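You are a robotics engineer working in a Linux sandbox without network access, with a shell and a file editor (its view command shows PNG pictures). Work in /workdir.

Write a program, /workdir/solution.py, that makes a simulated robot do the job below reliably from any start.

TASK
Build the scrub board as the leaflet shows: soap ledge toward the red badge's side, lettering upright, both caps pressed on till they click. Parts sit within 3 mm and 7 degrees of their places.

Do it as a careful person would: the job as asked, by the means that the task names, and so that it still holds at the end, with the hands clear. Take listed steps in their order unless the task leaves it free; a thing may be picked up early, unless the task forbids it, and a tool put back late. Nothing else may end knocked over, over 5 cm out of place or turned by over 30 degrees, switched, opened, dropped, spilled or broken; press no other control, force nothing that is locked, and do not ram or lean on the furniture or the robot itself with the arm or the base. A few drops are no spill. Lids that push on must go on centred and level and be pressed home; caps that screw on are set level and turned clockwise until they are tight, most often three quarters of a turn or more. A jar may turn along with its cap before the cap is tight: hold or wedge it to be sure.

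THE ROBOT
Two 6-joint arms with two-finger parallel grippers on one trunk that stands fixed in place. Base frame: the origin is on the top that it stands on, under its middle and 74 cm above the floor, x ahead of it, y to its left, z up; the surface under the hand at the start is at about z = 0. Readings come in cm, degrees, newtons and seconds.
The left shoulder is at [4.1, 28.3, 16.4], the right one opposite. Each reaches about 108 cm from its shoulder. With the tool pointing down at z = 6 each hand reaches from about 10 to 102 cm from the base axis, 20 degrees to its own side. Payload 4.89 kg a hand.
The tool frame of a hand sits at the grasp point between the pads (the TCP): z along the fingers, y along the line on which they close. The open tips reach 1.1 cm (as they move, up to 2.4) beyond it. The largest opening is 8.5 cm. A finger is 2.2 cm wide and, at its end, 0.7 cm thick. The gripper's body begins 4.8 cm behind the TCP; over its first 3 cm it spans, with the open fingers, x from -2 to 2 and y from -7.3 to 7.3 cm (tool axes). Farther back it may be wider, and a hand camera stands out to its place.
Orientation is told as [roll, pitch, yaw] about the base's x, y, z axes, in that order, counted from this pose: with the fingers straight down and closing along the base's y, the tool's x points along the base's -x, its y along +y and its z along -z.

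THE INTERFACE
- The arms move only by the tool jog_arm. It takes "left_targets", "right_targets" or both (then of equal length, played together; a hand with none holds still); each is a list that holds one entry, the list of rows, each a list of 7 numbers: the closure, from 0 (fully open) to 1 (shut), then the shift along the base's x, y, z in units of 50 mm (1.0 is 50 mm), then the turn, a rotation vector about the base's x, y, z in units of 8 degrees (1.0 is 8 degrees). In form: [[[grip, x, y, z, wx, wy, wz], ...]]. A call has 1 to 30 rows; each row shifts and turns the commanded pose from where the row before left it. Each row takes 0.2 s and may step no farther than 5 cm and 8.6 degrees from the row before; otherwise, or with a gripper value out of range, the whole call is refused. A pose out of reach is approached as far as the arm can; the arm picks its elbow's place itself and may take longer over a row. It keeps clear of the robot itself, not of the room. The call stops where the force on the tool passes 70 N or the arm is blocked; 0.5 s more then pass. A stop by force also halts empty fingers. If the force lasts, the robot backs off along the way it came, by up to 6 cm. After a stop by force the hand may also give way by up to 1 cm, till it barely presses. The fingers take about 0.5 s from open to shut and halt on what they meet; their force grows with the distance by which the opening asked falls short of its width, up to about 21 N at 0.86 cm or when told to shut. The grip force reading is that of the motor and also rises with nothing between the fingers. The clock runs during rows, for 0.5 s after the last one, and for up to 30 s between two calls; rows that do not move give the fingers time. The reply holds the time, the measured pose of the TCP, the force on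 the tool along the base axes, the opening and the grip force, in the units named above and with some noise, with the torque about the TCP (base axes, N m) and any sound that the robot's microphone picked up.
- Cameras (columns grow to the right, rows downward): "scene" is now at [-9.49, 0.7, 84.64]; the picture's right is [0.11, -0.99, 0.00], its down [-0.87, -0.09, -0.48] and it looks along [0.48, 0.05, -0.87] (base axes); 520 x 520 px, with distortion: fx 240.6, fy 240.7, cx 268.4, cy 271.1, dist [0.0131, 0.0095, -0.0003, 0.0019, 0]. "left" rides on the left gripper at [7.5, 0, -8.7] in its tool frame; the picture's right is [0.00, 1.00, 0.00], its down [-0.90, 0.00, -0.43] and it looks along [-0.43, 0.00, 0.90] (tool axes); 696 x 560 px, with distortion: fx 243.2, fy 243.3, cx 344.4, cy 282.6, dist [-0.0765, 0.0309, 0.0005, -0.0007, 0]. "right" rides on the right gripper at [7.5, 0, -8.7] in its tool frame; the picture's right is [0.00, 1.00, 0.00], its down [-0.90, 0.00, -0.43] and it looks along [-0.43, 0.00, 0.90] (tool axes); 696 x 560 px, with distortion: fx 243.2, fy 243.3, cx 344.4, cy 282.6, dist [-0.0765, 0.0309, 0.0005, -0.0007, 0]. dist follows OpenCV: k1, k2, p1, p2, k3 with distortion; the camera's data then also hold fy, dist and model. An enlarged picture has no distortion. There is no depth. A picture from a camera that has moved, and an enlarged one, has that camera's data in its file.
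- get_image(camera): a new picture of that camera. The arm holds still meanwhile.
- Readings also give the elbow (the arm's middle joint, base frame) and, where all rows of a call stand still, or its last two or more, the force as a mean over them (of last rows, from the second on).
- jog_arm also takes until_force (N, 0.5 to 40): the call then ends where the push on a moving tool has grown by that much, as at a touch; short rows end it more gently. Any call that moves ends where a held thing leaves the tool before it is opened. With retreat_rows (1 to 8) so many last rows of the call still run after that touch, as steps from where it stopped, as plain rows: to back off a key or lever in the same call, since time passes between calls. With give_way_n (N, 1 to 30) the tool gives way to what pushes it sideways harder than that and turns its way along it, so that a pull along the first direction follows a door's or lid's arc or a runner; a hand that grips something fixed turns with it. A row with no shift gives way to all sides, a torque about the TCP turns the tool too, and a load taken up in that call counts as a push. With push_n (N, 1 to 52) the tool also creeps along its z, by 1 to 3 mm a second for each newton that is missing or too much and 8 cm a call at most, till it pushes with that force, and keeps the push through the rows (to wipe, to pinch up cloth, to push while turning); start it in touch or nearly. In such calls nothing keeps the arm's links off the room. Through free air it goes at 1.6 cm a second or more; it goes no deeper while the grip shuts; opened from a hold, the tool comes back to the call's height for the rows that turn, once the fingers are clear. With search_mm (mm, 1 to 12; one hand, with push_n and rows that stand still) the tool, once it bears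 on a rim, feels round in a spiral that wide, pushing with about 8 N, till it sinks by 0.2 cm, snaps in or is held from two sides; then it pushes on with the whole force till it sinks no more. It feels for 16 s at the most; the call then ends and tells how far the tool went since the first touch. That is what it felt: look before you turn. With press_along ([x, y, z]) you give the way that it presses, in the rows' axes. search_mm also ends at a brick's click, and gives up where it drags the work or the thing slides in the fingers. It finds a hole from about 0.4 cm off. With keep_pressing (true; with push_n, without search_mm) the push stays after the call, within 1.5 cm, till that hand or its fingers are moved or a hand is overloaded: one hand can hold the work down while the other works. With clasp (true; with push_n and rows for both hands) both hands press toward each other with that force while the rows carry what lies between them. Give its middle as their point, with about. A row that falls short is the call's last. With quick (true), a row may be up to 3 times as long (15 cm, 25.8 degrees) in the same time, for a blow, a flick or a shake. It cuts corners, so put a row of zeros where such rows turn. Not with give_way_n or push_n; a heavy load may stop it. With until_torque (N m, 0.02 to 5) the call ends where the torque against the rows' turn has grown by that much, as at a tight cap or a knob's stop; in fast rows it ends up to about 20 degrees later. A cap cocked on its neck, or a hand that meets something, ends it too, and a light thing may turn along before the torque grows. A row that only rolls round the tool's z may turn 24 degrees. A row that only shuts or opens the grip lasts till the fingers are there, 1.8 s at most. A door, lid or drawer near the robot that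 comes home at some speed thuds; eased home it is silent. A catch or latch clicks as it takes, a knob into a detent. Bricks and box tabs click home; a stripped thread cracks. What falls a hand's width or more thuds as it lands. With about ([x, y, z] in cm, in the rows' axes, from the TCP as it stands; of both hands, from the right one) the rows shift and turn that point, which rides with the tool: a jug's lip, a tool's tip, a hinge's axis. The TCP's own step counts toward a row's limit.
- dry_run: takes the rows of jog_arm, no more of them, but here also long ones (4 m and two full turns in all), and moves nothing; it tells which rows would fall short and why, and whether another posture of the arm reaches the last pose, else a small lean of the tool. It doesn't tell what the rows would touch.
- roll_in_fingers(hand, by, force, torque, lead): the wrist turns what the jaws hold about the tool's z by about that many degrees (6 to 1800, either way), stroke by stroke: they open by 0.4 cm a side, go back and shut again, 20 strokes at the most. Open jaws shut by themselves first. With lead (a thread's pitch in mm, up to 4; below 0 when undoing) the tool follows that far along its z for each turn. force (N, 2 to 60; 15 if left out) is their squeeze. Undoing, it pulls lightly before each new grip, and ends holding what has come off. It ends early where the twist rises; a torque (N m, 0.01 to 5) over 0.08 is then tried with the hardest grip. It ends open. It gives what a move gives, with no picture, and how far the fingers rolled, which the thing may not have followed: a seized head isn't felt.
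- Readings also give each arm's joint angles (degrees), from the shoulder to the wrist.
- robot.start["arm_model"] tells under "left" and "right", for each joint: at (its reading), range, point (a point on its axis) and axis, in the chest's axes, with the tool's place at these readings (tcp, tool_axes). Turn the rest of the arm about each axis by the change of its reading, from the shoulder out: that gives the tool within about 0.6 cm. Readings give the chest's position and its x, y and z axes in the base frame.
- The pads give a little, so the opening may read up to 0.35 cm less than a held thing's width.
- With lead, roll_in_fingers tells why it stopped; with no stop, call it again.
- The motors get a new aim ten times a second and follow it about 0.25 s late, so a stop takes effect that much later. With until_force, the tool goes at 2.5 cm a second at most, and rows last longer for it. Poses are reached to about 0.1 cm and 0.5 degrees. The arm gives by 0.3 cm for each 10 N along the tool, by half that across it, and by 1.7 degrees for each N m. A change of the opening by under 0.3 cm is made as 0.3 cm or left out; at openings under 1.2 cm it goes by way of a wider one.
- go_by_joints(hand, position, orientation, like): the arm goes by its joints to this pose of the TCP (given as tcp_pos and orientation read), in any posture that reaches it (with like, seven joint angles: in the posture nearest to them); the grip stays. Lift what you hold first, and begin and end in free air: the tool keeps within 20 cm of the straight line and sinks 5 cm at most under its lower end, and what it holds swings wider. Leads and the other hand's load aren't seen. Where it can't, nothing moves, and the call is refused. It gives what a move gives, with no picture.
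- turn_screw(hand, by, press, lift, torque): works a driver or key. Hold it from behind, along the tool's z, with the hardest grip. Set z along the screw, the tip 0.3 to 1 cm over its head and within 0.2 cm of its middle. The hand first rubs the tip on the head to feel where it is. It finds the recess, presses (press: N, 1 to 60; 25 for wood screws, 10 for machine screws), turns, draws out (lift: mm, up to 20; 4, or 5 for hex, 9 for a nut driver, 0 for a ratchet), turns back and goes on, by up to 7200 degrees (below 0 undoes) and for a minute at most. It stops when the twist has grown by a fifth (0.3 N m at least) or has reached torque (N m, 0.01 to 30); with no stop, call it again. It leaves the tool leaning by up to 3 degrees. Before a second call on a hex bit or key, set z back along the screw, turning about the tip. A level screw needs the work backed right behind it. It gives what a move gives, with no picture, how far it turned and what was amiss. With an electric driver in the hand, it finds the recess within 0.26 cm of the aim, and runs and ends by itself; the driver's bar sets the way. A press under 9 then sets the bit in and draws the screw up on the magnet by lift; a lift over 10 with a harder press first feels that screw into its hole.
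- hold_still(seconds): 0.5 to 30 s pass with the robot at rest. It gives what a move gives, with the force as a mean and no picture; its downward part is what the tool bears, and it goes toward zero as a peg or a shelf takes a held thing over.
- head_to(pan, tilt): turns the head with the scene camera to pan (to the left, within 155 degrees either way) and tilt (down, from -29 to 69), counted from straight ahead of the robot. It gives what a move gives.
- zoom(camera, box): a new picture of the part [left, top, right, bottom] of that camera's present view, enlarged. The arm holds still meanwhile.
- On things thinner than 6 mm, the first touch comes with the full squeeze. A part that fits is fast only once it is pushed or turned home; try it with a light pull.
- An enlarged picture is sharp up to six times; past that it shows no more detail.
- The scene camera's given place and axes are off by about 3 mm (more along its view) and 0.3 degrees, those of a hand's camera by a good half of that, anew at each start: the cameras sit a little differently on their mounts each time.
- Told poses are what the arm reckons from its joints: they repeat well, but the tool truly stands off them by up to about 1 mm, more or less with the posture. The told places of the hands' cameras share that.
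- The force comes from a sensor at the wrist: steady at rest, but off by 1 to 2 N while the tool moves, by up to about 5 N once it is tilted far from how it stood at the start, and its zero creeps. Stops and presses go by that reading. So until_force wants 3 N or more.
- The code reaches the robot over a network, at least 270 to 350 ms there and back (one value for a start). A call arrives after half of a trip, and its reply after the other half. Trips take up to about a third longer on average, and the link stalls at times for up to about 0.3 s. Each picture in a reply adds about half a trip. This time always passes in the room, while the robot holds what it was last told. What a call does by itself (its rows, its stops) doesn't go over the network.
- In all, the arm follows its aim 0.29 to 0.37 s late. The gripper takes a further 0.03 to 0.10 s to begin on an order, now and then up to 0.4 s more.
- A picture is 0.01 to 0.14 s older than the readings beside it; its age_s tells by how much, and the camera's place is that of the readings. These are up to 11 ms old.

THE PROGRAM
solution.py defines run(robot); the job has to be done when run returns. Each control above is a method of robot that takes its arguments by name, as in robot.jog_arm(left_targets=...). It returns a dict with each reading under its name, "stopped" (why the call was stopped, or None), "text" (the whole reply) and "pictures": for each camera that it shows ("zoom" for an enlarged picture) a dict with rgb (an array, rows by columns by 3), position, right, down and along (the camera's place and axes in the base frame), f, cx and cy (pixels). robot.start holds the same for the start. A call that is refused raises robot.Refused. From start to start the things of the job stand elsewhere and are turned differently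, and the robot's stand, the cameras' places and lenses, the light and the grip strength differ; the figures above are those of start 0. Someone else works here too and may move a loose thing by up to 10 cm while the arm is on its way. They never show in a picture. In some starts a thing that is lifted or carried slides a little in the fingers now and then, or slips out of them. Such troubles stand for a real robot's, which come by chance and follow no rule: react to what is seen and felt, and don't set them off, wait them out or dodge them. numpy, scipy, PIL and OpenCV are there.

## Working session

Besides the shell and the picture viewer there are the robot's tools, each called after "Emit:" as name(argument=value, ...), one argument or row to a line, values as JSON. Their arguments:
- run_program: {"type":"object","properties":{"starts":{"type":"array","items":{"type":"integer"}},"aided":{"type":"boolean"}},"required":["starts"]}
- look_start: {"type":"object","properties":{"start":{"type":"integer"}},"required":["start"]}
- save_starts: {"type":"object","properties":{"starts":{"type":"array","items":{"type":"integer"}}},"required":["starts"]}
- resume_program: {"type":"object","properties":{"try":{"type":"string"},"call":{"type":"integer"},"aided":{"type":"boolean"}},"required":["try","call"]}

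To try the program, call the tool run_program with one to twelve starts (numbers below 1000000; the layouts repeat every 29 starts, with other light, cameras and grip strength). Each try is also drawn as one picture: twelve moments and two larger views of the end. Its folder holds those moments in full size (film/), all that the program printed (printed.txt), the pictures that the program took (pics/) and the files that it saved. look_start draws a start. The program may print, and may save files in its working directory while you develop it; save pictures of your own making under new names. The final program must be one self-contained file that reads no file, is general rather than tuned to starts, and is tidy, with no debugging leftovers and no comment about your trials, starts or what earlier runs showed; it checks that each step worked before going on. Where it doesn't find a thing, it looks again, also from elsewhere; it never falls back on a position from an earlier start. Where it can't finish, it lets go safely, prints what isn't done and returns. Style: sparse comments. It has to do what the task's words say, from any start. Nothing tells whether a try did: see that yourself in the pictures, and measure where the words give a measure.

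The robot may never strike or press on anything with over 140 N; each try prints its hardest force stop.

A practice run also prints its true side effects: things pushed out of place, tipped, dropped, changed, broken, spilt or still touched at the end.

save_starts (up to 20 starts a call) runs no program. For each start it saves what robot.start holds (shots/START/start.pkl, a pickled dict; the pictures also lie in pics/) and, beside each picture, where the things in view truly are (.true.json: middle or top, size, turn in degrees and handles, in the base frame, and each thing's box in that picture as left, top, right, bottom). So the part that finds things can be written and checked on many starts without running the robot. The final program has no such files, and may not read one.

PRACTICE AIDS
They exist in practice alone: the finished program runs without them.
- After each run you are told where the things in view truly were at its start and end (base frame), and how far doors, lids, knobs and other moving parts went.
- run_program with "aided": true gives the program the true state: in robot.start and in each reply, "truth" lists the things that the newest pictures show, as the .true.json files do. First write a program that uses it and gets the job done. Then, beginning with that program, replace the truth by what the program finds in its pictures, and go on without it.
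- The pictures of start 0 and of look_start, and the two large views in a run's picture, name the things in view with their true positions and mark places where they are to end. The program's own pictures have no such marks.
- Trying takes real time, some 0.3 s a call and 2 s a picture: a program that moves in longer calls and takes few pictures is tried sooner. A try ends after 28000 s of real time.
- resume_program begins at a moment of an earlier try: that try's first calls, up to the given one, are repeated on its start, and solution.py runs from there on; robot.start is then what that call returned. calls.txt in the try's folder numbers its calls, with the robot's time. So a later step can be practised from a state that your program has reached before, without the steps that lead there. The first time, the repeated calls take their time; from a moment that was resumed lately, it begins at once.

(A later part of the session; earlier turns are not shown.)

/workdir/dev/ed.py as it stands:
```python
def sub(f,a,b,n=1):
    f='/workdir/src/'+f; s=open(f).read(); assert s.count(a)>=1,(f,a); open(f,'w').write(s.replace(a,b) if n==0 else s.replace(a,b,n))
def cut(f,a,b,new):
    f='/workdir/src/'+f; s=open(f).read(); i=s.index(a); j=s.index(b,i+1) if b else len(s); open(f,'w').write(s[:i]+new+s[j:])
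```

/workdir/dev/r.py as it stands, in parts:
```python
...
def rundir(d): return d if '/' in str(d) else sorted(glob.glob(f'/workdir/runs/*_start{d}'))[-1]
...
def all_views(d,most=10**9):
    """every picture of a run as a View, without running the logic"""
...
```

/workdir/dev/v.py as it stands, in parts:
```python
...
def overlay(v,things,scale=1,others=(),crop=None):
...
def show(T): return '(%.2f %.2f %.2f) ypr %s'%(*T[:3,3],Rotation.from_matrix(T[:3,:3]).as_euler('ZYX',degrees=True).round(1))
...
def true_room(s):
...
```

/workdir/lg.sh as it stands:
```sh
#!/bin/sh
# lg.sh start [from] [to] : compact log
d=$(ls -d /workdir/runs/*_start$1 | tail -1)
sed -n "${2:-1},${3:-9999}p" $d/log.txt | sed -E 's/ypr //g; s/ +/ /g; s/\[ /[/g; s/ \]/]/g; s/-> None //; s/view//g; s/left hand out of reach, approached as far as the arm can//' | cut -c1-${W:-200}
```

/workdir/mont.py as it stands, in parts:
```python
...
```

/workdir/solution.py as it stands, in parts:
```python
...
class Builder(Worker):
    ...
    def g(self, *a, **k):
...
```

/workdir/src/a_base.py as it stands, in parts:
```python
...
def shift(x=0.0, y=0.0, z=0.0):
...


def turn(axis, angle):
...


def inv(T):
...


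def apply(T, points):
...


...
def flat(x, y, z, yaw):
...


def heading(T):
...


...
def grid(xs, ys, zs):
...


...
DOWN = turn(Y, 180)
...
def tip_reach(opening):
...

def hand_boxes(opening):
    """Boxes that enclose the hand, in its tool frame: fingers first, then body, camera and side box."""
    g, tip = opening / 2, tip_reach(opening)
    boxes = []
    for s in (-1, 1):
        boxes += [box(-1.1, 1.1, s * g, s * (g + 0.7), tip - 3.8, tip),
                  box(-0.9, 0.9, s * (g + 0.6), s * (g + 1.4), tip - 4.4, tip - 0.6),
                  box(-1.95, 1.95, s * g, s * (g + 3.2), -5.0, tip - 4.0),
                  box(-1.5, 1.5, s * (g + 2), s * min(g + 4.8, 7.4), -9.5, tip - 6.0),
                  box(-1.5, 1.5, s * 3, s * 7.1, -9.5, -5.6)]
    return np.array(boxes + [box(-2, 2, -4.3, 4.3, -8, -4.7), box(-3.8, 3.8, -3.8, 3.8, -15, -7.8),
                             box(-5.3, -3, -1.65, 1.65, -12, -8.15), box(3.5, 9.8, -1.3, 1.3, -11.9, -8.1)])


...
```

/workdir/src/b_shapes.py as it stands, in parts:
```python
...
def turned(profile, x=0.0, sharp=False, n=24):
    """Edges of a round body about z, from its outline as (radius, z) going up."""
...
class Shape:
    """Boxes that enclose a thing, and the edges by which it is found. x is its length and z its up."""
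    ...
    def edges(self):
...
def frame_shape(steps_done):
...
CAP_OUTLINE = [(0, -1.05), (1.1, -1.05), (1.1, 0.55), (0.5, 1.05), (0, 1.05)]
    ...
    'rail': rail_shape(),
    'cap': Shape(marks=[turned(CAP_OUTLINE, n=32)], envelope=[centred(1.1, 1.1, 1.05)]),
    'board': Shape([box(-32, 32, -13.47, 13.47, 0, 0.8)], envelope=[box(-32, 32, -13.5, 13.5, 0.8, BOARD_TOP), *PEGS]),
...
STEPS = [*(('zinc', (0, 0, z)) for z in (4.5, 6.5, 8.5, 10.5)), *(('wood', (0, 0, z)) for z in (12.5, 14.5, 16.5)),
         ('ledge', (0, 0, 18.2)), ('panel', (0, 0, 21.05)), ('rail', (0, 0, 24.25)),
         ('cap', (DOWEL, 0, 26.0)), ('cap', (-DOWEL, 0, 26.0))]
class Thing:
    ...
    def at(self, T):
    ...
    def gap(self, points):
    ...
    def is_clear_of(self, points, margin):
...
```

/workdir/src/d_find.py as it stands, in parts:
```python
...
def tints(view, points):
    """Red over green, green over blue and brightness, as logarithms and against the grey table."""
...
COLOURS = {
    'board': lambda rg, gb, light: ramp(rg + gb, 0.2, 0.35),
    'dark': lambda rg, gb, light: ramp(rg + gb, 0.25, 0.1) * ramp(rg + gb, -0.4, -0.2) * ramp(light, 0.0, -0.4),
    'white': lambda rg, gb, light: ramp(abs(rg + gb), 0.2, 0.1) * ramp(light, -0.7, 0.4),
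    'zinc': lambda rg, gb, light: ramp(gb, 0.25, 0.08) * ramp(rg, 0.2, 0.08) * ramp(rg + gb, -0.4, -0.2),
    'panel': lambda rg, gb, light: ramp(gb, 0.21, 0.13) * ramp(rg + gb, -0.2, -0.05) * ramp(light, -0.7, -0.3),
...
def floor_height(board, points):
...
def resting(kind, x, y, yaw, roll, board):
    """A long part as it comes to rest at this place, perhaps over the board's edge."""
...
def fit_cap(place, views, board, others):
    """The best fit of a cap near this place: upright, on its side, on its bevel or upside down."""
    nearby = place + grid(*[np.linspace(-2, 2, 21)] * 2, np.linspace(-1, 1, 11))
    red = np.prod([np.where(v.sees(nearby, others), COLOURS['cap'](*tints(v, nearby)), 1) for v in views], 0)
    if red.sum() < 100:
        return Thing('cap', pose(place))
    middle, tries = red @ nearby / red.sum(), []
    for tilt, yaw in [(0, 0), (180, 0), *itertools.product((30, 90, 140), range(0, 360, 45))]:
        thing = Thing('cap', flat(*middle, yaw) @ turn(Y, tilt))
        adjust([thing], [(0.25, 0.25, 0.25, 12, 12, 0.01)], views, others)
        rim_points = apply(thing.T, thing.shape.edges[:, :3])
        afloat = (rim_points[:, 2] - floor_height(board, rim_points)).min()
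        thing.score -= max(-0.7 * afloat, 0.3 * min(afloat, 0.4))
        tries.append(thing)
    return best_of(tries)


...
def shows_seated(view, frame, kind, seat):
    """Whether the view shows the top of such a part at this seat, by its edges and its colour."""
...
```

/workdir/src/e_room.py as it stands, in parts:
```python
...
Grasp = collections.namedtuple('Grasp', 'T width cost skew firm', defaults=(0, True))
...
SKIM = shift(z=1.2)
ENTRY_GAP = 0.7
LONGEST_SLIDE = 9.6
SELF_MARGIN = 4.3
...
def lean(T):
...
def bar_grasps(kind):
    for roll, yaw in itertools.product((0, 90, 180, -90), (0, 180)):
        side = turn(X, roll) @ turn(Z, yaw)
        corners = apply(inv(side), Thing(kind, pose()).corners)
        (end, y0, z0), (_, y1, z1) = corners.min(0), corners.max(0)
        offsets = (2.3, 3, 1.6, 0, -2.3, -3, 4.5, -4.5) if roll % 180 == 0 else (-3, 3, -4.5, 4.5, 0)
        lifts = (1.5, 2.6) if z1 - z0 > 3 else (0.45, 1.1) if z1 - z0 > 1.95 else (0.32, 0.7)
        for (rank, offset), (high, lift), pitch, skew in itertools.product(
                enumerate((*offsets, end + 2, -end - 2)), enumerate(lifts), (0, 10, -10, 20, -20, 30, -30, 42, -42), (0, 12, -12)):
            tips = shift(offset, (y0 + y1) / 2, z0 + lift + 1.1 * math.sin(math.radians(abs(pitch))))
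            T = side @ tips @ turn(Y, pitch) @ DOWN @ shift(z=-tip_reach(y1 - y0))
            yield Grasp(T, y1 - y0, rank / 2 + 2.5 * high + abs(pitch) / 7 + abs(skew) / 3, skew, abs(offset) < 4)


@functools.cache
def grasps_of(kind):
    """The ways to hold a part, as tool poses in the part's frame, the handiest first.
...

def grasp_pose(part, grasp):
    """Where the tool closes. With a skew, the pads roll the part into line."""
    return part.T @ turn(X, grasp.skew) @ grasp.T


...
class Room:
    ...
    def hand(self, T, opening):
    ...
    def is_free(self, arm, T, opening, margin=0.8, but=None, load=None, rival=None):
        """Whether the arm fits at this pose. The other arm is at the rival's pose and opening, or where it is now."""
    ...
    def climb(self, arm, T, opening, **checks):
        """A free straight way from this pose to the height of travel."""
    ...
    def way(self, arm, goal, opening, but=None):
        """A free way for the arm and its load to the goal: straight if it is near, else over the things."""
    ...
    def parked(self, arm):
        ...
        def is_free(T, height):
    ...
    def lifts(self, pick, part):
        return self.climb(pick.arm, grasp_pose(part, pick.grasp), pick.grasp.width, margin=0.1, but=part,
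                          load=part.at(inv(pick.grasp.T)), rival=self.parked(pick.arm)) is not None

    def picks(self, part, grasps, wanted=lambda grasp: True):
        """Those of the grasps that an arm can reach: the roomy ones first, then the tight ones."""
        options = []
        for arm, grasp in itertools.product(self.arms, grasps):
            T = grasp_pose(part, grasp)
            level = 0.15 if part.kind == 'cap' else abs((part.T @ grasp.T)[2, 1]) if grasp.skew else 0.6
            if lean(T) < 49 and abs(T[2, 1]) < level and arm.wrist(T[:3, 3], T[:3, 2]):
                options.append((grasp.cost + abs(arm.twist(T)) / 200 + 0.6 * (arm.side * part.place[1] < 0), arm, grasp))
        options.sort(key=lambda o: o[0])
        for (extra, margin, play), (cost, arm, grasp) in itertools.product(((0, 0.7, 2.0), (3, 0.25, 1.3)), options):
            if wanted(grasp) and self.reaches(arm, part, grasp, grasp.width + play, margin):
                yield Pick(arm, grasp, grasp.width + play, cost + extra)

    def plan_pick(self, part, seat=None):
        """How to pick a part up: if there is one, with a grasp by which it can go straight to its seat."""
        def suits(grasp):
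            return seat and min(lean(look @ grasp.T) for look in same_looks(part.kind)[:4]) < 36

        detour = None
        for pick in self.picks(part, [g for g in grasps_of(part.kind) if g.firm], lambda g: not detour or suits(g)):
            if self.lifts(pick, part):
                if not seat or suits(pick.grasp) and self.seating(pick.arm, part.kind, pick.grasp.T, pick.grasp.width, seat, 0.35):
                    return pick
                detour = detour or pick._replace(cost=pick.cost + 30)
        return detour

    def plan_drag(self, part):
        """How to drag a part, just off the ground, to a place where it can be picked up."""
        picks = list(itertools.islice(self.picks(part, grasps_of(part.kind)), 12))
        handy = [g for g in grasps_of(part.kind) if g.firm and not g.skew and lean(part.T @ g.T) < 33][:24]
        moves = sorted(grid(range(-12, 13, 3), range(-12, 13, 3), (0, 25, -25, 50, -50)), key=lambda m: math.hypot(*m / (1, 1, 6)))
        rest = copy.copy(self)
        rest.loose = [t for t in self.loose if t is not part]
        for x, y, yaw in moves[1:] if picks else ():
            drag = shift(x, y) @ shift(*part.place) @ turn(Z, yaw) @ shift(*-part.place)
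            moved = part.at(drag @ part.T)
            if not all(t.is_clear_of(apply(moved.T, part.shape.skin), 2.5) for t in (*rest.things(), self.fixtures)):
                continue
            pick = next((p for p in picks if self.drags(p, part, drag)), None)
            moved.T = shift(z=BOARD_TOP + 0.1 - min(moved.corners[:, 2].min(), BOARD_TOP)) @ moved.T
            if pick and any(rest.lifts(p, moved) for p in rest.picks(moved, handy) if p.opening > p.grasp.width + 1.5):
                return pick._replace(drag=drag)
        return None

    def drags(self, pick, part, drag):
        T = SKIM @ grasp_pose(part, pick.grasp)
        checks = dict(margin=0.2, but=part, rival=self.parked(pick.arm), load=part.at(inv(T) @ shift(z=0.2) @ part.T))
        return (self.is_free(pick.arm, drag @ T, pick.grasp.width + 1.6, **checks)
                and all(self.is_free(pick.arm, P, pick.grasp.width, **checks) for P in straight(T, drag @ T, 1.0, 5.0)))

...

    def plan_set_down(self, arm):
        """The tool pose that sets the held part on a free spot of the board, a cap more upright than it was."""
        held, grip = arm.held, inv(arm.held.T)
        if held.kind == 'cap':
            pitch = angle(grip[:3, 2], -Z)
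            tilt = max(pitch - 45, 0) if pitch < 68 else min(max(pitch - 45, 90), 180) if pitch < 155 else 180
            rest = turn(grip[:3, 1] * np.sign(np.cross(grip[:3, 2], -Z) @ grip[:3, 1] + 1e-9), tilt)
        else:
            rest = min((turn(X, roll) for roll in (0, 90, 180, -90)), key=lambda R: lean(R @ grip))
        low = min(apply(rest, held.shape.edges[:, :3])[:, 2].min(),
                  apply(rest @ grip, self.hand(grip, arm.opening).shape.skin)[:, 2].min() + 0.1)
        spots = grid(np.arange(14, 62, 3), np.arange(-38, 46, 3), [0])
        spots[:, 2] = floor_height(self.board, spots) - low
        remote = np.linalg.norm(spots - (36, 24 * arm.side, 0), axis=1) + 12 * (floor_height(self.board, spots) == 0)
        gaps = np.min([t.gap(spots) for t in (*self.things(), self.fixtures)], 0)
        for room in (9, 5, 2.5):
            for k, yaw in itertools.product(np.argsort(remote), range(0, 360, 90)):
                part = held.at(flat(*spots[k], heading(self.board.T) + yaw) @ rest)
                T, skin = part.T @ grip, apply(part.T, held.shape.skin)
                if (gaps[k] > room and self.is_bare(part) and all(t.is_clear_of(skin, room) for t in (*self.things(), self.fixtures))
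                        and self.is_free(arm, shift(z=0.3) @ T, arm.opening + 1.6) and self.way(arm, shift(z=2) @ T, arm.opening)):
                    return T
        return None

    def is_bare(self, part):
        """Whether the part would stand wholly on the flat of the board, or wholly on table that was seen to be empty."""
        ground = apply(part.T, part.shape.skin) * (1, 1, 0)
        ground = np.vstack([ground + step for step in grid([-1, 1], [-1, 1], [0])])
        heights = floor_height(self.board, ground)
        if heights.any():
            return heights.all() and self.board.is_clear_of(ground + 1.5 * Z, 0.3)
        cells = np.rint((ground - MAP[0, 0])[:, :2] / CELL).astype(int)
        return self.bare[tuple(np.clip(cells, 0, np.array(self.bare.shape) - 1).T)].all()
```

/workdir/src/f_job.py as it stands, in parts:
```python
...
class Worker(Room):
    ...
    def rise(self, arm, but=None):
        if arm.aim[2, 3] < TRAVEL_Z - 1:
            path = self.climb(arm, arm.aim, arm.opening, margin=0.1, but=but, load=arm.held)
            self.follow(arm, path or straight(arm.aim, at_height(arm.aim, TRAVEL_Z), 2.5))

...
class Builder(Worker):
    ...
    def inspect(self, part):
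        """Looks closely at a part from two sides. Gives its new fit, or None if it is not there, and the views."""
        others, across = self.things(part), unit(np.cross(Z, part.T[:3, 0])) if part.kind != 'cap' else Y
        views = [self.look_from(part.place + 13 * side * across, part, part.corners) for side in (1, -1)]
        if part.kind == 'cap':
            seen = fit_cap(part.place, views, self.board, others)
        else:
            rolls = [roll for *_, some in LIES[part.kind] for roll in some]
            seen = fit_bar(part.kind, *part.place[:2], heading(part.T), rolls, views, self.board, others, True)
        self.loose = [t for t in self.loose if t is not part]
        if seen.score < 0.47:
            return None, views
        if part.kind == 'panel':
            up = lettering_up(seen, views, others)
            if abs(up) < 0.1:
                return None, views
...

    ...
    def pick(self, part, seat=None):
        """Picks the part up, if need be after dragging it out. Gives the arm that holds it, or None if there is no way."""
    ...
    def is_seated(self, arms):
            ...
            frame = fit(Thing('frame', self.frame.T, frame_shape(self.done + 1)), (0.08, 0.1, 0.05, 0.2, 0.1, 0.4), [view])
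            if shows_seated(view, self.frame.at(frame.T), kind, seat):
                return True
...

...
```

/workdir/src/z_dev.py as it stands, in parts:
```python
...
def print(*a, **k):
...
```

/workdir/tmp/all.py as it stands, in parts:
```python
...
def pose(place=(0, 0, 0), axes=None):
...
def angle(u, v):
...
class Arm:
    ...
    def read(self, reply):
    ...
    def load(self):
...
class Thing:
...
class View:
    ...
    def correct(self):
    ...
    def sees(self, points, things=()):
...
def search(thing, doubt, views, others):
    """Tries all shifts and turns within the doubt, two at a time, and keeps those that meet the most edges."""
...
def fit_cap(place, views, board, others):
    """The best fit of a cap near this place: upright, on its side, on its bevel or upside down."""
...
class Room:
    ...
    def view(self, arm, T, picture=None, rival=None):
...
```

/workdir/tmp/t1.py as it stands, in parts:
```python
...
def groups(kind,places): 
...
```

View /workdir/tmp/a.png

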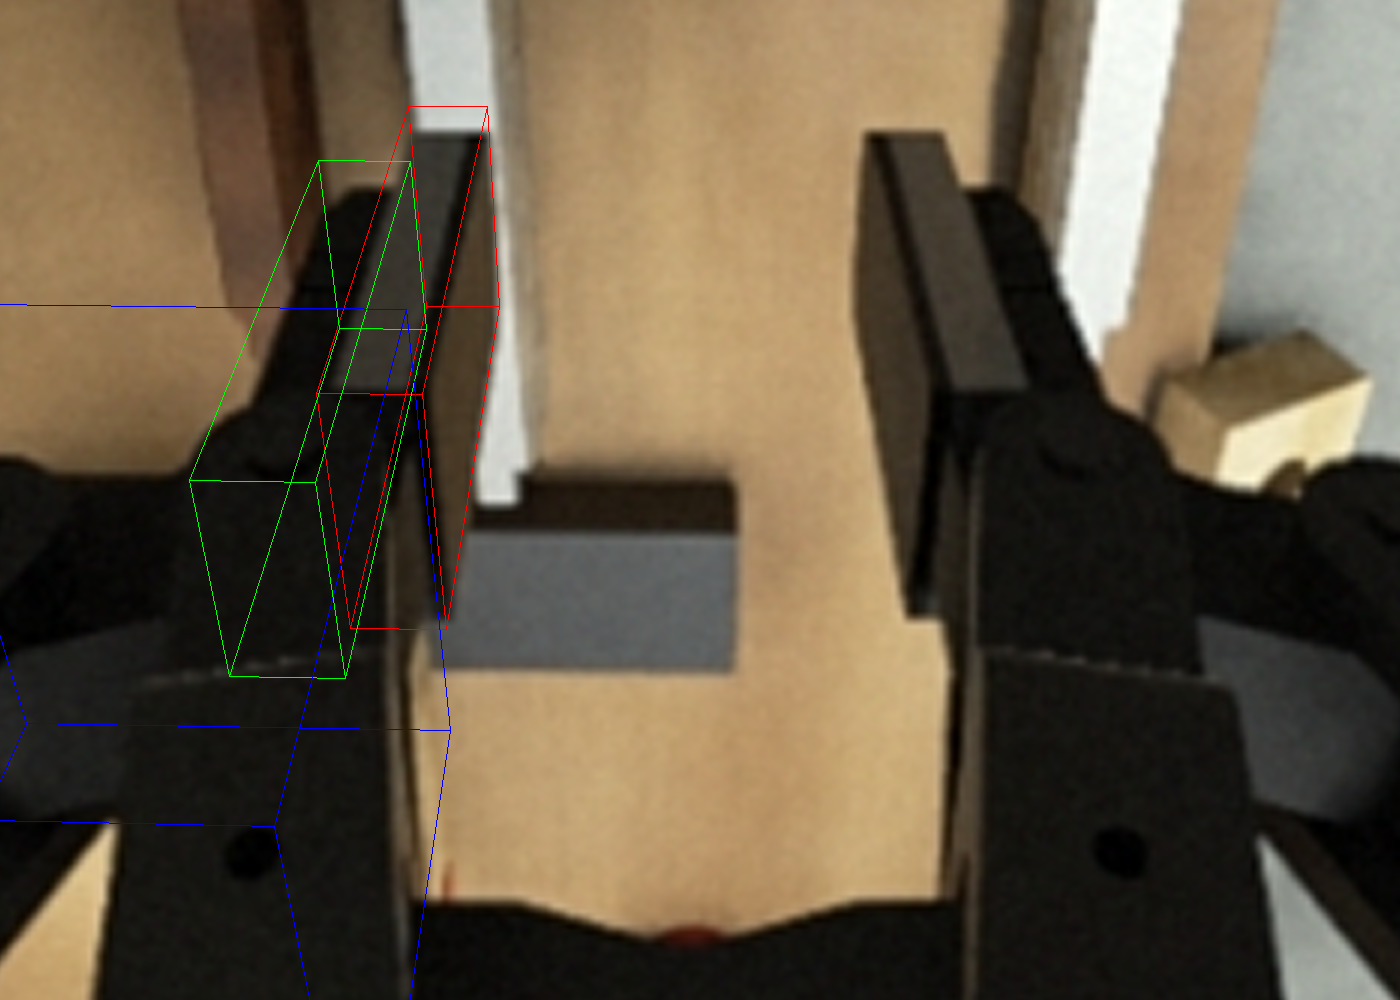

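```bash
cd /workdir && W=190 ./lg.sh 252 | grep -E "inspect \[cap|take \[\w+, cap|Step" | tail -14; cat > tmp/s4.py <<'EOF'
exec(open('/workdir/dev/r.py').read())
R,V=all_views(252)
import re
l=[l for l in open(rundir(252)+'/log.txt') if 'inspect [cap' in l][-1]
n=[int(x) for x in re.findall(r'view(\d+)',l)]
pickle.dump([V[i] for i in n],open('tmp/capv.pkl','wb'))
cv2.imwrite('tmp/a.png',np.hstack([V[i].rgb for i in n])[...,::-1])
L=pickle.load(open(rundir(252)+'/log.pkl','rb'))
print([t for t in L[V[n[0]].call][2]['truth'] if 'cap' in t['name'] or 'leaf' in t['name']])
EOF
python3 tmp/s4.py; grep -E "board|leaflet" runs/018_start252/log.txt | tail -2
```

```text
 #389 inspect [cap 0.99 (36.50 3.50 1.50|0.0 0.0 0.0)] -> [cap 0.53 (36.46 3.46 2.01|0.0 0.7 0.6), [138, 139]] 
 #394 take [left, cap 0.53 (36.46 3.46 2.01|0.0 0.7 0.6), G[(0.44 -0.25 1.88|150.0 -15.0 180.0) w2.2 c1.5], 4.20, [138, 139]] open 2.17 last 0.69
 #418 inspect [cap 0.99 (42.50 -14.50 1.50|0.0 0.0 0.0)] -> [None, [145, 146]] 
Step 12: the cap is not where it was.
 #462 inspect [cap 0.99 (42.50 -14.50 1.50|0.0 0.0 0.0)] -> [None, [165, 166]] 
Step 12: the cap is not where it was.
 #506 inspect [cap 0.98 (42.50 -14.50 1.50|0.0 0.0 0.0)] -> [None, [185, 186]] 
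Step 12: the cap is not where it was.
 #550 inspect [cap 0.99 (42.50 -14.50 1.50|0.0 0.0 0.0)] -> [None, [205, 206]] 
Step 12: the cap is not where it was.
 #594 inspect [cap 0.98 (42.50 -14.50 1.50|0.0 0.0 0.0)] -> [None, [225, 226]] 
Step 12: the cap is not where it was.
 #638 inspect [cap 0.98 (42.50 -14.50 1.50|0.0 0.0 0.0)] -> [None, [245, 246]] 
Step 12: the cap is not where it was.
[{'name': 'dowel cap', 'centre': [42.6, -14.8, 1.2], 'size': [2.2, 2.2, 2.1], 'yaw': -148.0, 'tilt': 141, 'foot_top_z': [-0.6, 2.9]}, {'name': 'dowel cap', 'centre': [25.8, -6.8, 27.0], 'size': [2.2, 2.2, 2.1], 'yaw': -119.0, 'tilt': 0, 'foot_top_z': [25.9, 28.0]}]
      board 0.81 (25.39 2.42 0.00|-88.3 -0.0 0.0)
      leaflet 0.88 (44.08 -28.66 0.53|-88.1 -0.1 -30.2)
```

View /workdir/tmp/a.png

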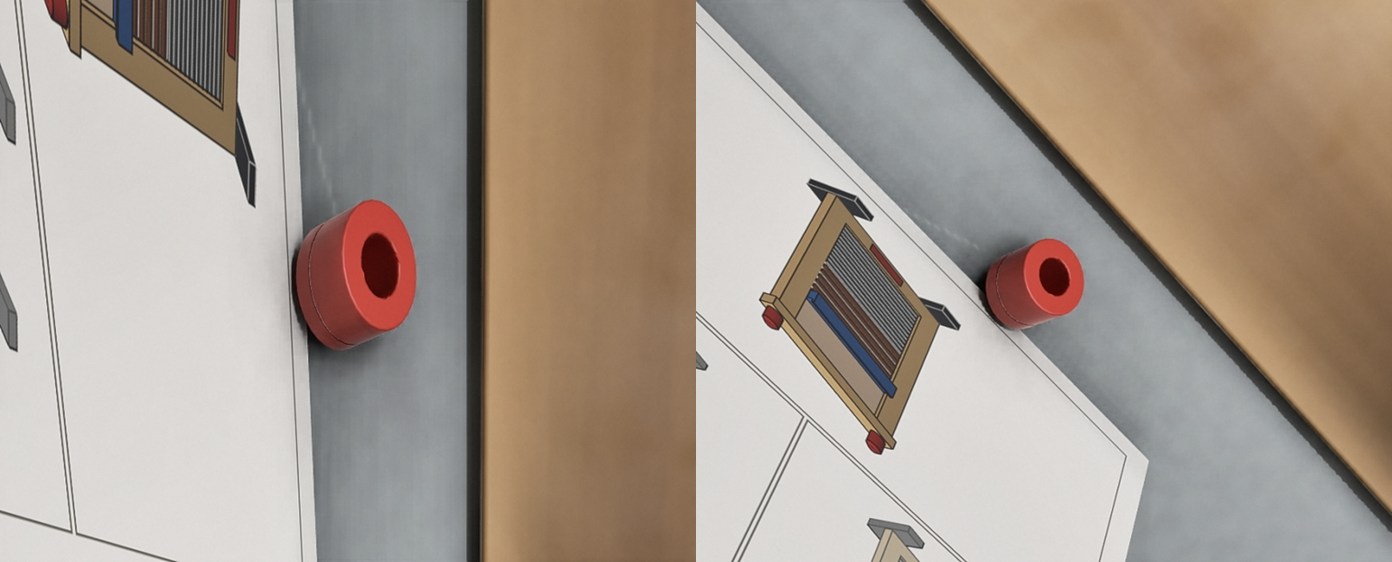

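```bash
cd /workdir && cat > dev/capset.py <<'EOF'
exec(open('/workdir/dev/r.py').read())
import re
def parse(s):
    v=[float(x) for x in re.split(r'[ |]+',s.strip('()'))]
    return pose(v[:3],Rotation.from_euler('ZYX',v[3:],degrees=True).as_matrix())
data=pickle.load(open('tmp/caps.pkl','rb')) if os.path.exists('tmp/caps.pkl') else []
for d in sorted(sum((glob.glob('runs/'+p) for p in sys.argv[1:]),[])):
    if not os.path.exists(d+'/log.pkl') or any(x[0]==d for x in data): continue
    text=open(d+'/log.txt').read()
    if 'inspect [cap' not in text: continue
    L=pickle.load(open(d+'/log.pkl','rb')); R,V=all_views(d)
    board=Thing('board',parse(re.search(r'board [\d.]+ (\(.*?\))',text)[1]))
    m=re.search(r'study_frame.*\[(\[[-\d. ]+\]), (\[[-\d. ]+\])\]',text)
    for a,s in zip(R.arms,m.groups()): a.camera_fix=np.array(s.strip('[]').split(),float)
    last=None
    for m in re.finditer(r'inspect \[cap [\d.]+ (\(.*?\))\].*\[view(\d+), view(\d+)\]',text):
        vs=[V[int(m[2])],V[int(m[3])]]; place=parse(m[1])[:3,3]
        for v in vs: v.correct()
        tr=[t for t in L[vs[0].call][2].get('truth',[]) if 'cap' in t['name'] and np.linalg.norm(t['centre']-place)<3]
        if tr and tr[0]!=last: data.append((d,place,vs,board,tr[0])); last=tr[0]
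    del V,L
pickle.dump(data,open('tmp/caps.pkl','wb')); print(len(data))
EOF
cat > dev/capb.py <<'EOF'
exec(open('/workdir/dev/v.py').read())
data=pickle.load(open('tmp/caps.pkl','rb')); ims=[]
for d,place,vs,board,tr in data:
    t0=time.time(); t=fit_cap(place,vs,board,[]); tilt=angle(t.T[:3,2],Z)
    bad=abs(tilt-tr['tilt'])>8 or t.score<0.5
    print(d[5:],'true',tr['tilt'],'fit %.0f score %.2f'%(tilt,t.score),(t.place-tr['centre']).round(2),'%.1fs'%(time.time()-t0),'BAD'*int(bad))
    if bad or tr['tilt']>5: ims+=[cv2.resize(overlay(v,[t],2,crop=30),(230,230)) for v in vs]
while len(ims)%8: ims.append(ims[0]*0)
cv2.imwrite('tmp/a.png',np.vstack([np.hstack(ims[i:i+8]) for i in range(0,len(ims),8)])[...,::-1])
EOF
python3 dev/capset.py '016*' '017*' '018*' && python3 dev/capb.py
```

```text
Traceback (most recent call last):
  File "/workdir/dev/capset.py", line 17, in <module>
    vs=[V[int(m[2])],V[int(m[3])]]; place=parse(m[1])[:3,3]
        ~^^^^^^^^^^^
IndexError: list index out of range
```

View /workdir/tmp/a.png

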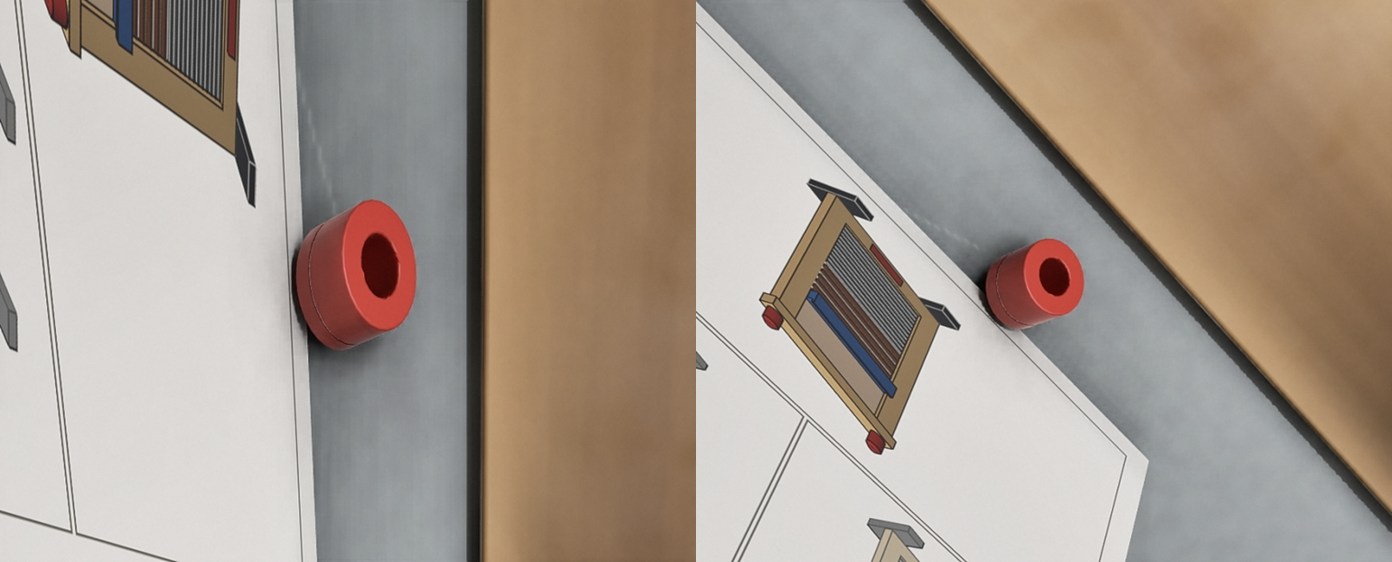

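```bash
cd /workdir && python3 dev/capset.py '017*' '018*' && python3 dev/capb.py
```

```text
22
017_start204 true 0 fit 0 score 0.72 [0.06 0.05 0.02] 0.4s 
017_start204 true 0 fit 0 score 0.72 [0.04 0.05 0.08] 0.3s 
017_start208 true 0 fit 0 score 0.80 [ 0.06 -0.06  0.03] 0.4s 
017_start208 true 0 fit 0 score 0.81 [ 0.08 -0.01  0.  ] 0.4s 
017_start211 true 0 fit 1 score 0.53 [-0.07 -0.01  0.03] 0.3s 
017_start231 true 0 fit 0 score 0.62 [0.03 0.01 0.16] 0.3s 
017_start231 true 0 fit 0 score 0.82 [-0.07  0.04  0.15] 0.3s 
018_start241 true 0 fit 0 score 0.77 [-0.04  0.09  0.04] 0.3s 
018_start241 true 88 fit 87 score 0.68 [0.   0.01 0.08] 0.3s 
018_start241 true 88 fit 89 score 0.64 [-0.01  0.04 -0.05] 0.3s 
018_start241 true 0 fit 0 score 0.81 [-0.06 -0.04  0.03] 0.3s 
018_start242 true 0 fit 0 score 0.69 [ 0.14  0.05 -0.04] 0.3s 
018_start242 true 180 fit 180 score 0.74 [ 0.11 -0.01 -0.12] 0.3s 
018_start242 true 88 fit 89 score 0.66 [ 0.02 -0.15  0.02] 0.3s 
018_start242 true 88 fit 88 score 0.68 [ 0.01 -0.05  0.09] 0.3s 
018_start242 true 88 fit 88 score 0.65 [ 0.1  -0.08 -0.  ] 0.3s 
018_start242 true 86 fit 86 score 0.72 [ 0.07 -0.01  0.12] 0.3s 
018_start242 true 88 fit 88 score 0.60 [ 0.19  0.09 -0.  ] 0.3s 
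018_start242 true 0 fit 0 score 0.66 [ 0.1  -0.1   0.03] 0.3s 
018_start242 true 0 fit 0 score 0.87 [ 0.11 -0.01 -0.01] 0.3s 
018_start252 true 0 fit 1 score 0.52 [-0.05  0.15 -0.03] 0.3s 
018_start252 true 141 fit 140 score 0.69 [0.   0.15 0.01] 0.3s 
```

```bash
cd /workdir && W=230 ./lg.sh 242 | grep -E "cap|Step|set_down" | tail -42 | grep -v -E "^ cap|lookout"; W=230 ./lg.sh 241 | grep -E "cap|Step|set_down" | tail -22 | grep -v -E "^ cap|lookout"
```

```text
 #293 inspect [cap 0.99 (42.25 10.50 1.50|0.0 0.0 0.0)] -> [cap 0.69 (42.23 10.44 1.97|-0.0 0.4 -0.0), [103, 104]] 
 #298 take [left, cap 0.69 (42.23 10.44 1.97|-0.0 0.4 -0.0), G[(0.44 -0.25 1.88|150.0 -15.0 180.0) w2.2 c1.5], 4.20, [103, 104]] open 2.16 last 0.80
 #301 hold [106] cap 0.67 (0.06 0.03 1.85|-179.7 15.6 -179.9) F 0.74 (32.20 7.36 0.95|-89.5 0.0 0.3)
 #305 hold [107, 108] cap 0.70 (0.10 0.01 1.77|-180.0 15.9 -179.9) F 0.74 (32.16 7.36 0.95|-89.5 0.1 0.2)
 #311 seated? 109 cap 0.65 (32.40 -1.82 26.99|-90.0 0.7 1.7) F 0.45 (32.24 7.38 0.95|-90.0 0.1 0.0) -> True
 #317 press_cap [[9.17, 0, 26.00], [left]] -> True 
 #321 inspect [cap 0.98 (49.50 18.50 1.50|0.0 0.0 0.0)] -> [cap 0.75 (49.31 18.39 0.99|-180.0 0.5 -180.0), [110, 111]] 
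 #326 take [left, cap 0.75 (49.31 18.39 0.99|-180.0 0.5 -180.0), G[(-0.43 -1.59 -1.64|75.0 45.0 0.0) w2.2 c13.5], 4.20, [110, 111]] open 2.21 last 0.77
 #327 plan_set_down [left] -> (41.41 29.59 3.64|75.5 45.0 180.0) 
 #336 inspect [cap 0.00 (41.00 28.02 1.96|165.4 15.1 -89.9)] -> [cap 0.67 (40.82 28.26 2.02|-96.4 88.9 6.4), [113, 114]] 
 #342 take [left, cap 0.67 (40.82 28.26 2.02|-96.4 88.9 6.4), G[(-2.33 0.00 0.00|180.0 -90.0 0.0) w2.2 c9.0], 4.20, [113, 114]] open 2.21 last 0.83
 #343 plan_set_down [left] -> (35.00 28.00 4.33|-89.5 0.0 180.0) 
 #352 inspect [cap 0.00 (35.06 27.99 1.93|0.6 89.9 90.0)] -> [cap 0.68 (35.21 28.15 2.09|-89.2 88.4 -0.8), [116, 117]] 
 #358 take [left, cap 0.68 (35.21 28.15 2.09|-89.2 88.4 -0.8), G[(-2.33 0.00 0.00|0.0 90.0 0.0) w2.2 c9.0], 4.20, [116, 117]] open 2.12 last 0.74
 #359 plan_set_down [left] -> (35.00 28.00 4.33|90.5 0.0 180.0) 
 #368 inspect [cap 0.00 (35.04 28.02 2.13|-26.1 89.8 63.4)] -> [cap 0.64 (35.30 28.02 2.00|-90.1 88.3 0.1), [119, 120]] 
 #374 take [left, cap 0.64 (35.30 28.02 2.00|-90.1 88.3 0.1), G[(-2.33 0.00 0.00|180.0 -90.0 0.0) w2.2 c9.0], 4.20, [119, 120]] open 2.16 last 0.81
 #375 plan_set_down [left] -> (35.00 28.00 4.33|-89.5 0.0 180.0) 
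 #384 inspect [cap 0.00 (35.06 28.01 1.95|27.2 89.8 116.6)] -> [cap 0.72 (35.18 28.09 2.12|-89.1 86.2 -0.9), [122, 123]] 
 #390 take [left, cap 0.72 (35.18 28.09 2.12|-89.1 86.2 -0.9), G[(-2.25 0.00 0.60|180.0 75.0 180.0) w2.2 c7.5], 4.20, [122, 123]] open 2.12 last 0.80
 #391 plan_set_down [left] -> (35.60 28.01 4.25|-179.5 -15.0 180.0) 
 #400 inspect [cap 0.00 (35.18 28.00 2.15|0.6 89.9 -0.0)] -> [cap 0.62 (34.79 28.29 2.00|-0.9 87.5 0.9), [125, 126]] 
 #405 take [left, cap 0.62 (34.79 28.29 2.00|-0.9 87.5 0.9), G[(-1.64 0.00 1.64|180.0 45.0 180.0) w2.2 c4.5], 4.20, [125, 126]] open 2.16 last 0.78
 #406 plan_set_down [left] -> (34.99 29.64 3.59|90.5 45.0 180.0) 
 #415 inspect [cap 0.00 (34.93 27.95 2.15|-89.6 0.0 0.0)] -> [cap 0.66 (35.01 27.90 2.03|0.0 -0.3 -0.2), [128, 129]] 
Step 12: the cap is no longer where it was.
 #455 seated? 147 cap 0.09 (32.02 16.71 27.08|-88.9 1.8 0.5) F 0.68 (32.21 7.29 0.96|-88.9 -0.0 -0.0) -> False
 #457 seated? 148 cap 0.04 (31.82 16.41 26.95|-89.6 0.0 -0.3) F 0.74 (32.10 7.26 0.96|-89.6 -0.0 0.1) -> False
 #461 inspect [cap 0.98 (39.50 36.50 1.50|0.0 0.0 0.0)] -> [cap 0.87 (39.41 36.39 1.99|0.0 -0.2 -0.2), [149, 150]] 
 #466 take [left, cap 0.87 (39.41 36.39 1.99|0.0 -0.2 -0.2), G[(-0.00 -0.00 1.95|-165.0 0.0 -180.0) w2.2 c0.0], 4.20, [149, 150]] open 2.21 last 0.81
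 #469 hold [152] cap 0.74 (0.09 0.01 1.86|-180.0 0.2 -179.9) F 0.75 (32.10 7.23 0.92|-89.3 -0.0 -0.1)
 #473 hold [153, 154] cap 0.73 (0.05 0.04 1.91|180.0 -2.2 -180.0) F 0.77 (32.09 7.32 0.95|-89.3 0.0 -0.1)
 #479 seated? 155 cap 0.57 (32.28 16.50 27.02|-89.8 -0.3 -0.0) F 0.70 (32.09 7.30 0.95|-89.8 0.0 -0.1) -> True
 #485 press_cap [[-9.17, 0, 26.00], [left]] -> True 
 #290 inspect [cap 0.98 (45.50 9.00 1.50|0.0 0.0 0.0)] -> [cap 0.78 (45.36 8.79 2.04|0.0 -0.1 -0.1), [103, 104]] 
 #295 take [left, cap 0.78 (45.36 8.79 2.04|0.0 -0.1 -0.1), G[(0.44 -0.25 1.88|150.0 -15.0 180.0) w2.2 c1.5], 4.20, [103, 104]] open 2.17 last 0.72
 #298 hold [106] cap 0.69 (-0.00 0.03 1.94|-180.0 14.6 180.0) F 0.77 (35.22 6.06 0.99|-86.2 0.1 0.1)
 #302 hold [107, 108] cap 0.70 (-0.00 0.00 1.90|180.0 14.7 180.0) F 0.75 (35.21 6.04 0.97|-86.2 0.1 0.0)
 #308 seated? 109 cap 0.56 (36.13 -3.12 26.97|-86.2 -0.2 2.8) F 0.78 (35.21 6.01 0.94|-86.2 0.0 -0.1) -> True
 #314 press_cap [[9.17, 0, 26.00], [left]] -> True 
 #319 inspect [cap 0.98 (51.75 -6.00 1.50|0.0 0.0 0.0)] -> [cap 0.66 (51.70 -5.98 1.19|-6.7 86.6 6.7), [110, 111]] 
 #324 take [right, cap 0.66 (51.70 -5.98 1.19|-6.7 86.6 6.7), G[(-2.25 0.00 0.60|180.0 75.0 180.0) w2.2 c7.5], 4.20, [110, 111]] open 2.17 last 0.77
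 #325 plan_set_down [right] -> (35.04 -23.60 4.25|93.7 -15.0 180.0) 
 #334 inspect [cap 0.00 (34.99 -23.01 2.08|-60.1 89.8 25.8)] -> [cap 0.65 (35.00 -22.86 1.95|-88.7 89.1 -1.3), [113, 114]] 
 #339 take [right, cap 0.65 (35.00 -22.86 1.95|-88.7 89.1 -1.3), G[(-1.64 0.00 1.64|180.0 45.0 180.0) w2.2 c4.5], 4.20, [113, 114]] open 2.17 last 0.78
 #340 plan_set_down [right] -> (35.11 -24.64 3.59|-86.3 45.0 180.0) 
 #350 inspect [cap 0.00 (35.05 -23.04 2.05|93.7 0.0 0.0)] -> [cap 0.79 (35.03 -23.14 2.04|-0.0 -0.1 0.2), [116, 117]] 
 #355 take [right, cap 0.79 (35.03 -23.14 2.04|-0.0 -0.1 0.2), G[(-0.00 -0.00 1.95|-165.0 0.0 -180.0) w2.2 c0.0], 4.20, [116, 117]] open 2.20 last 0.81
 #358 hold [119] cap 0.72 (-0.06 0.00 1.95|180.0 0.1 179.6) F 0.72 (35.17 5.90 0.96|-85.9 0.1 -0.2)
 #362 hold [120, 121] cap 0.66 (-0.04 0.03 1.87|180.0 0.3 179.5) F 0.74 (35.15 5.91 0.96|-86.0 0.1 -0.3)
 #368 seated? 122 cap 0.24 (34.44 14.96 27.04|-85.6 -0.5 0.0) F 0.40 (35.10 5.86 0.96|-85.6 0.1 -0.2) -> False
 #370 seated? 123 cap 0.58 (34.45 15.05 27.10|-86.0 0.3 1.6) F 0.79 (35.13 5.93 0.97|-86.0 0.0 -0.1) -> True
 #376 press_cap [[-9.17, 0, 26.00], [right]] -> True 
```

```bash
cd /workdir && cat > tmp/e1.py <<'EOF'
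exec(open('dev/ed.py').read())
E='e_room.py'; F='f_job.py'
sub('a_base.py',"s * (g + 0.6), s * (g + 1.4), tip - 4.4","s * (g + 0.6), s * (g + 1.3), tip - 4.4")
cut(E,"        offsets = (2.3, 3","@functools.cache\ndef grasps_of",'''        offsets = (2.3, 3, 1.6, 0, -2.3, -3, 4.5, -4.5) if roll % 180 == 0 else (-3, 3, -4.5, 4.5, 0)
        lifts = (1.5, 2.6) if z1 - z0 > 3 else (0.45, 1.1, 1.47) if z1 - z0 > 1.95 else (0.32, 0.7, 0.85)
        for (rank, offset), (high, lift), pitch, skew in itertools.product(
                enumerate((*offsets, end + 2, -end - 2, end + 1.1, -end - 1.1)), enumerate(lifts), PITCHES, (0, 12, -12)):
            tips = shift(offset, (y0 + y1) / 2, z0 + lift + 1.1 * math.sin(math.radians(abs(pitch))))
            T = side @ tips @ turn(Y, pitch) @ DOWN @ shift(z=-tip_reach(y1 - y0))
            if high < 2 or abs(pitch) < 15:
                yield Grasp(T, y1 - y0, rank / 2 + 2.5 * high + abs(pitch) / 7 + abs(skew) / 3, skew, abs(offset) < 4 and high < 2)


''')
sub(E,"ENTRY_GAP = 0.7\n","PITCHES = (0, 10, -10, 20, -20, 30, -30, 42, -42)\nCLEARANCES = ((0, 0.7, 2.0), (3, 0.25, 1.3), (8, 0.05, 0.9))  # cost, margin round the hand, play in the fingers\nENTRY_GAP = 0.7\n")
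sub(E,"itertools.product(((0, 0.7, 2.0), (3, 0.25, 1.3)), options)","itertools.product(CLEARANCES, options)")
sub(E,"""        return self.climb(pick.arm, grasp_pose(part, pick.grasp), pick.grasp.width, margin=0.1, but=part,""",
"""        return self.climb(pick.arm, grasp_pose(part, pick.grasp), pick.grasp.width, margin=0.05, but=part,""")
sub(E,"checks = dict(margin=0.2, but=part, rival=self.parked(pick.arm), load","checks = dict(margin=0.05, but=part, rival=self.parked(pick.arm), load")
sub(F,"arm.opening, margin=0.1, but=but, load=arm.held)","arm.opening, margin=0.0, but=but, load=arm.held)")
cut(E,"    def plan_set_down(self, arm):","    def is_bare",'''    def plan_set_down(self, arm):
        """The tool pose that sets the held part on a free spot from which it can be picked up well.
        A cap is set down more upright than it was."""
        held, grip = arm.held, inv(arm.held.T)
        if held.kind == 'cap':
            pitch = angle(grip[:3, 2], -Z)
            tilt = max(pitch - 45, 0) if pitch < 68 else max(pitch - 45, 90) if pitch < 155 else 180
            rest = turn(grip[:3, 1] * np.sign(np.cross(grip[:3, 2], -Z) @ grip[:3, 1] + 1e-9), tilt)
        else:
            rest = min((turn(X, roll) for roll in (0, 90, 180, -90)), key=lambda R: lean(R @ grip))
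        low = min(apply(rest, held.shape.edges[:, :3])[:, 2].min(),
                  apply(rest @ grip, self.hand(grip, arm.opening).shape.skin)[:, 2].min() + 0.1)
        things, handy = [*self.things(), self.fixtures], handy_grasps(held.at(rest))
        spots = grid(np.arange(14, 62, 3), np.arange(-38, 46, 3), [0])
        spots[:, 2] = floor_height(self.board, spots) - low
        remote = np.linalg.norm(spots - (36, 24 * arm.side, 0), axis=1) + 12 * (floor_height(self.board, spots) == 0)
        gaps = np.min([t.gap(spots) for t in things], 0)
        for room, k, yaw in itertools.product((9, 5, 2.5), np.argsort(remote), (0, 90, 180, 270, 45, 135, 225, 315)):
            if gaps[k] > room:
                part = held.at(flat(*spots[k], heading(self.board.T) + yaw) @ rest)
                T, skin = part.T @ grip, apply(part.T, held.shape.skin)
                if (self.is_bare(part) and all(t.is_clear_of(skin, room) for t in things)
                        and self.is_free(arm, shift(z=0.3) @ T, arm.opening + 1.6)
                        and self.is_handy(part, handy) and self.way(arm, shift(z=2) @ T, arm.opening)):
                    return T
        return None

''')
sub(E,"def grasp_pose(part, grasp):",'''def handy_grasps(part):
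    """The best few of the firm grasps from above; a cap's lean toward its top."""
    reach = 49 if part.kind == 'cap' else 33
    grasps = [g for g in grasps_of(part.kind) if g.firm and not g.skew and lean(part.T @ g.T) < reach
              and abs((part.T @ g.T)[2, 1]) < 0.3]
    return [g for g in grasps[:24] if part.kind != 'cap' or g.cost < grasps[0].cost + 1]


def grasp_pose(part, grasp):''')
sub(E,"""        handy = [g for g in grasps_of(part.kind) if g.firm and not g.skew and lean(part.T @ g.T) < 33][:24]
""","")
sub(E,"""        rest = copy.copy(self)
        rest.loose""","""        rest, handy = copy.copy(self), handy_grasps(part)
        rest.loose""")
sub(E,"if pick and any(rest.lifts(p, moved) for p in rest.picks(moved, handy) if p.opening > p.grasp.width + 1.5):","if pick and rest.is_handy(moved, handy):")
sub(E,"    def plan_pick(self, part, seat=None):",'''    def is_handy(self, part, grasps):
        return any(self.lifts(pick, part) for pick in self.picks(part, grasps, CLEARANCES[:1]))

    def plan_pick(self, part, seat=None):''')
sub(E,"def picks(self, part, grasps, wanted=lambda grasp: True):","def picks(self, part, grasps, clearances=CLEARANCES, wanted=lambda grasp: True):")
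sub(E,"itertools.product(CLEARANCES, options)","itertools.product(clearances, options)")
sub(E,"if g.firm], lambda g: not detour or suits(g)):","if g.firm], wanted=lambda g: not detour or suits(g)):")
sub('d_find.py',"""    red = np.prod([np.where(v.sees(nearby, others), COLOURS['cap'](*tints(v, nearby)), 1) for v in views], 0)
""","""    seen = [v.sees(nearby, others) for v in views]
    red = np.prod([np.where(s, COLOURS['cap'](*tints(v, nearby)), 1) for v, s in zip(views, seen)], 0) * np.any(seen, 0)
""")
sub('b_shapes.py',"""    'cap': Shape(marks=[turned(CAP_OUTLINE, n=32)], envelope""","""    'cap': Shape(marks=[turned(CAP_OUTLINE, n=32), turned(CAP_HOLE, sharp=True, n=16)], envelope""")
sub('b_shapes.py',"PEGS =","CAP_HOLE = [(0, -1.05), (0.53, -1.05), (1.1, -1.05)]\nPEGS =")
sub(F,"if seen.score < 0.47:","if seen.score < (0.35 if part.kind == 'cap' else 0.47):")
sub(F,"""            if shows_seated(view, self.frame.at(frame.T), kind, seat):""","""            if shows_seated(view, self.frame if kind == 'cap' else self.frame.at(frame.T), kind, seat):""")
EOF
python3 tmp/e1.py; ./build.sh; python3 dev/capb.py | cut -c5-;  cat > tmp/q3.py <<'EOF'
exec(open('/workdir/dev/v.py').read())
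R=true_room(21); R.frame=Thing('frame',R.frame.T,frame_shape(3))
R.loose=[t for t in R.loose if t.kind!='zinc']; z=resting('zinc',24.73,-16.02,93.7,0,R.board); R.loose.append(z)
t0=time.time(); p=R.plan_pick(z,STEPS[3][1]) or R.plan_drag(z); print(p and (p.arm.name,show(p.grasp.T),p.opening,p.drag is not None and apply(p.drag,z.place)),time.time()-t0)
R=true_room(24); R.frame=Thing('frame',R.frame.T,frame_shape(6))
R.loose=[t for t in R.loose if t.kind!='zinc' and (t.kind!='wood' or t.place[0]<20)]; z=[t for t in R.loose if t.kind=='wood'][0]
t0=time.time(); p=R.plan_pick(z,STEPS[6][1]) or R.plan_drag(z); print(p and (p.arm.name,show(p.grasp.T),p.opening,p.drag is not None and apply(p.drag,z.place)),time.time()-t0)
R=true_room(20); R.frame=Thing('frame',R.frame.T,frame_shape(11)); R.leaflet.T=pose((44.08,-28.66,0.53),Rotation.from_euler('ZYX',(-88.1,-0.1,-30.2),degrees=True).as_matrix())
d=pickle.load(open('tmp/caps.pkl','rb'))[-1]; z=fit_cap(d[1],d[2],R.board,[R.leaflet]); R.loose=[z]; print(z.score,show(z.T))
t0=time.time(); p=R.plan_pick(z,STEPS[11][1]) or R.plan_drag(z); print(p and (p.arm.name,show(p.grasp.T),p.opening,p.drag is not None and apply(p.drag,z.place)),time.time()-t0)
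EOF
python3 tmp/q3.py
```

```text
1766 solution.py
start204 true 0 fit 0 score 0.72 [0.06 0.05 0.02] 0.4s 
start204 true 0 fit 0 score 0.72 [0.04 0.05 0.08] 0.4s 
start208 true 0 fit 0 score 0.80 [ 0.06 -0.06  0.03] 0.4s 
start208 true 0 fit 0 score 0.81 [ 0.08 -0.01  0.  ] 0.4s 
start211 true 0 fit 1 score 0.53 [-0.07 -0.01  0.03] 0.4s 
start231 true 0 fit 0 score 0.62 [0.03 0.01 0.16] 0.4s 
start231 true 0 fit 0 score 0.82 [-0.07  0.04  0.15] 0.4s 
start241 true 0 fit 0 score 0.77 [-0.04  0.09  0.04] 0.4s 
start241 true 88 fit 87 score 0.68 [0.   0.01 0.08] 0.4s 
start241 true 88 fit 88 score 0.65 [-0.01  0.04 -0.05] 0.4s 
start241 true 0 fit 0 score 0.81 [-0.06 -0.04  0.03] 0.3s 
start242 true 0 fit 0 score 0.69 [ 0.14  0.05 -0.04] 0.4s 
start242 true 180 fit 180 score 0.67 [ 0.11 -0.01 -0.12] 0.4s 
start242 true 88 fit 88 score 0.65 [ 0.02 -0.14  0.01] 0.3s 
start242 true 88 fit 88 score 0.70 [ 0.01 -0.05  0.09] 0.3s 
start242 true 88 fit 88 score 0.66 [ 0.09 -0.08 -0.01] 0.4s 
start242 true 86 fit 86 score 0.73 [ 0.07 -0.01  0.12] 0.3s 
start242 true 88 fit 88 score 0.60 [ 0.19  0.09 -0.  ] 0.4s 
start242 true 0 fit 0 score 0.66 [ 0.1  -0.1   0.03] 0.3s 
start242 true 0 fit 0 score 0.87 [ 0.11 -0.01 -0.01] 0.4s 
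start252 true 0 fit 1 score 0.52 [-0.05  0.15 -0.03] 0.4s 
start252 true 141 fit 39 score 0.69 [-0.32  0.15  0.39] 0.4s BAD
('right', '(2.30 0.00 2.60) ypr [180.   0. 180.]', np.float64(2.2), False) 1.732466459274292
('left', '(-2.73 0.00 2.10) ypr [ -0. -10. 180.]', np.float64(3.300000000000002), False) 0.4666895866394043
0.6897790966103905 (42.28 -14.65 1.59) ypr [-180.    39.4    0.5]
('right', '(0.00 -0.00 1.95) ypr [ -0.   0. 180.]', 4.2, False) 0.36753106117248535
```

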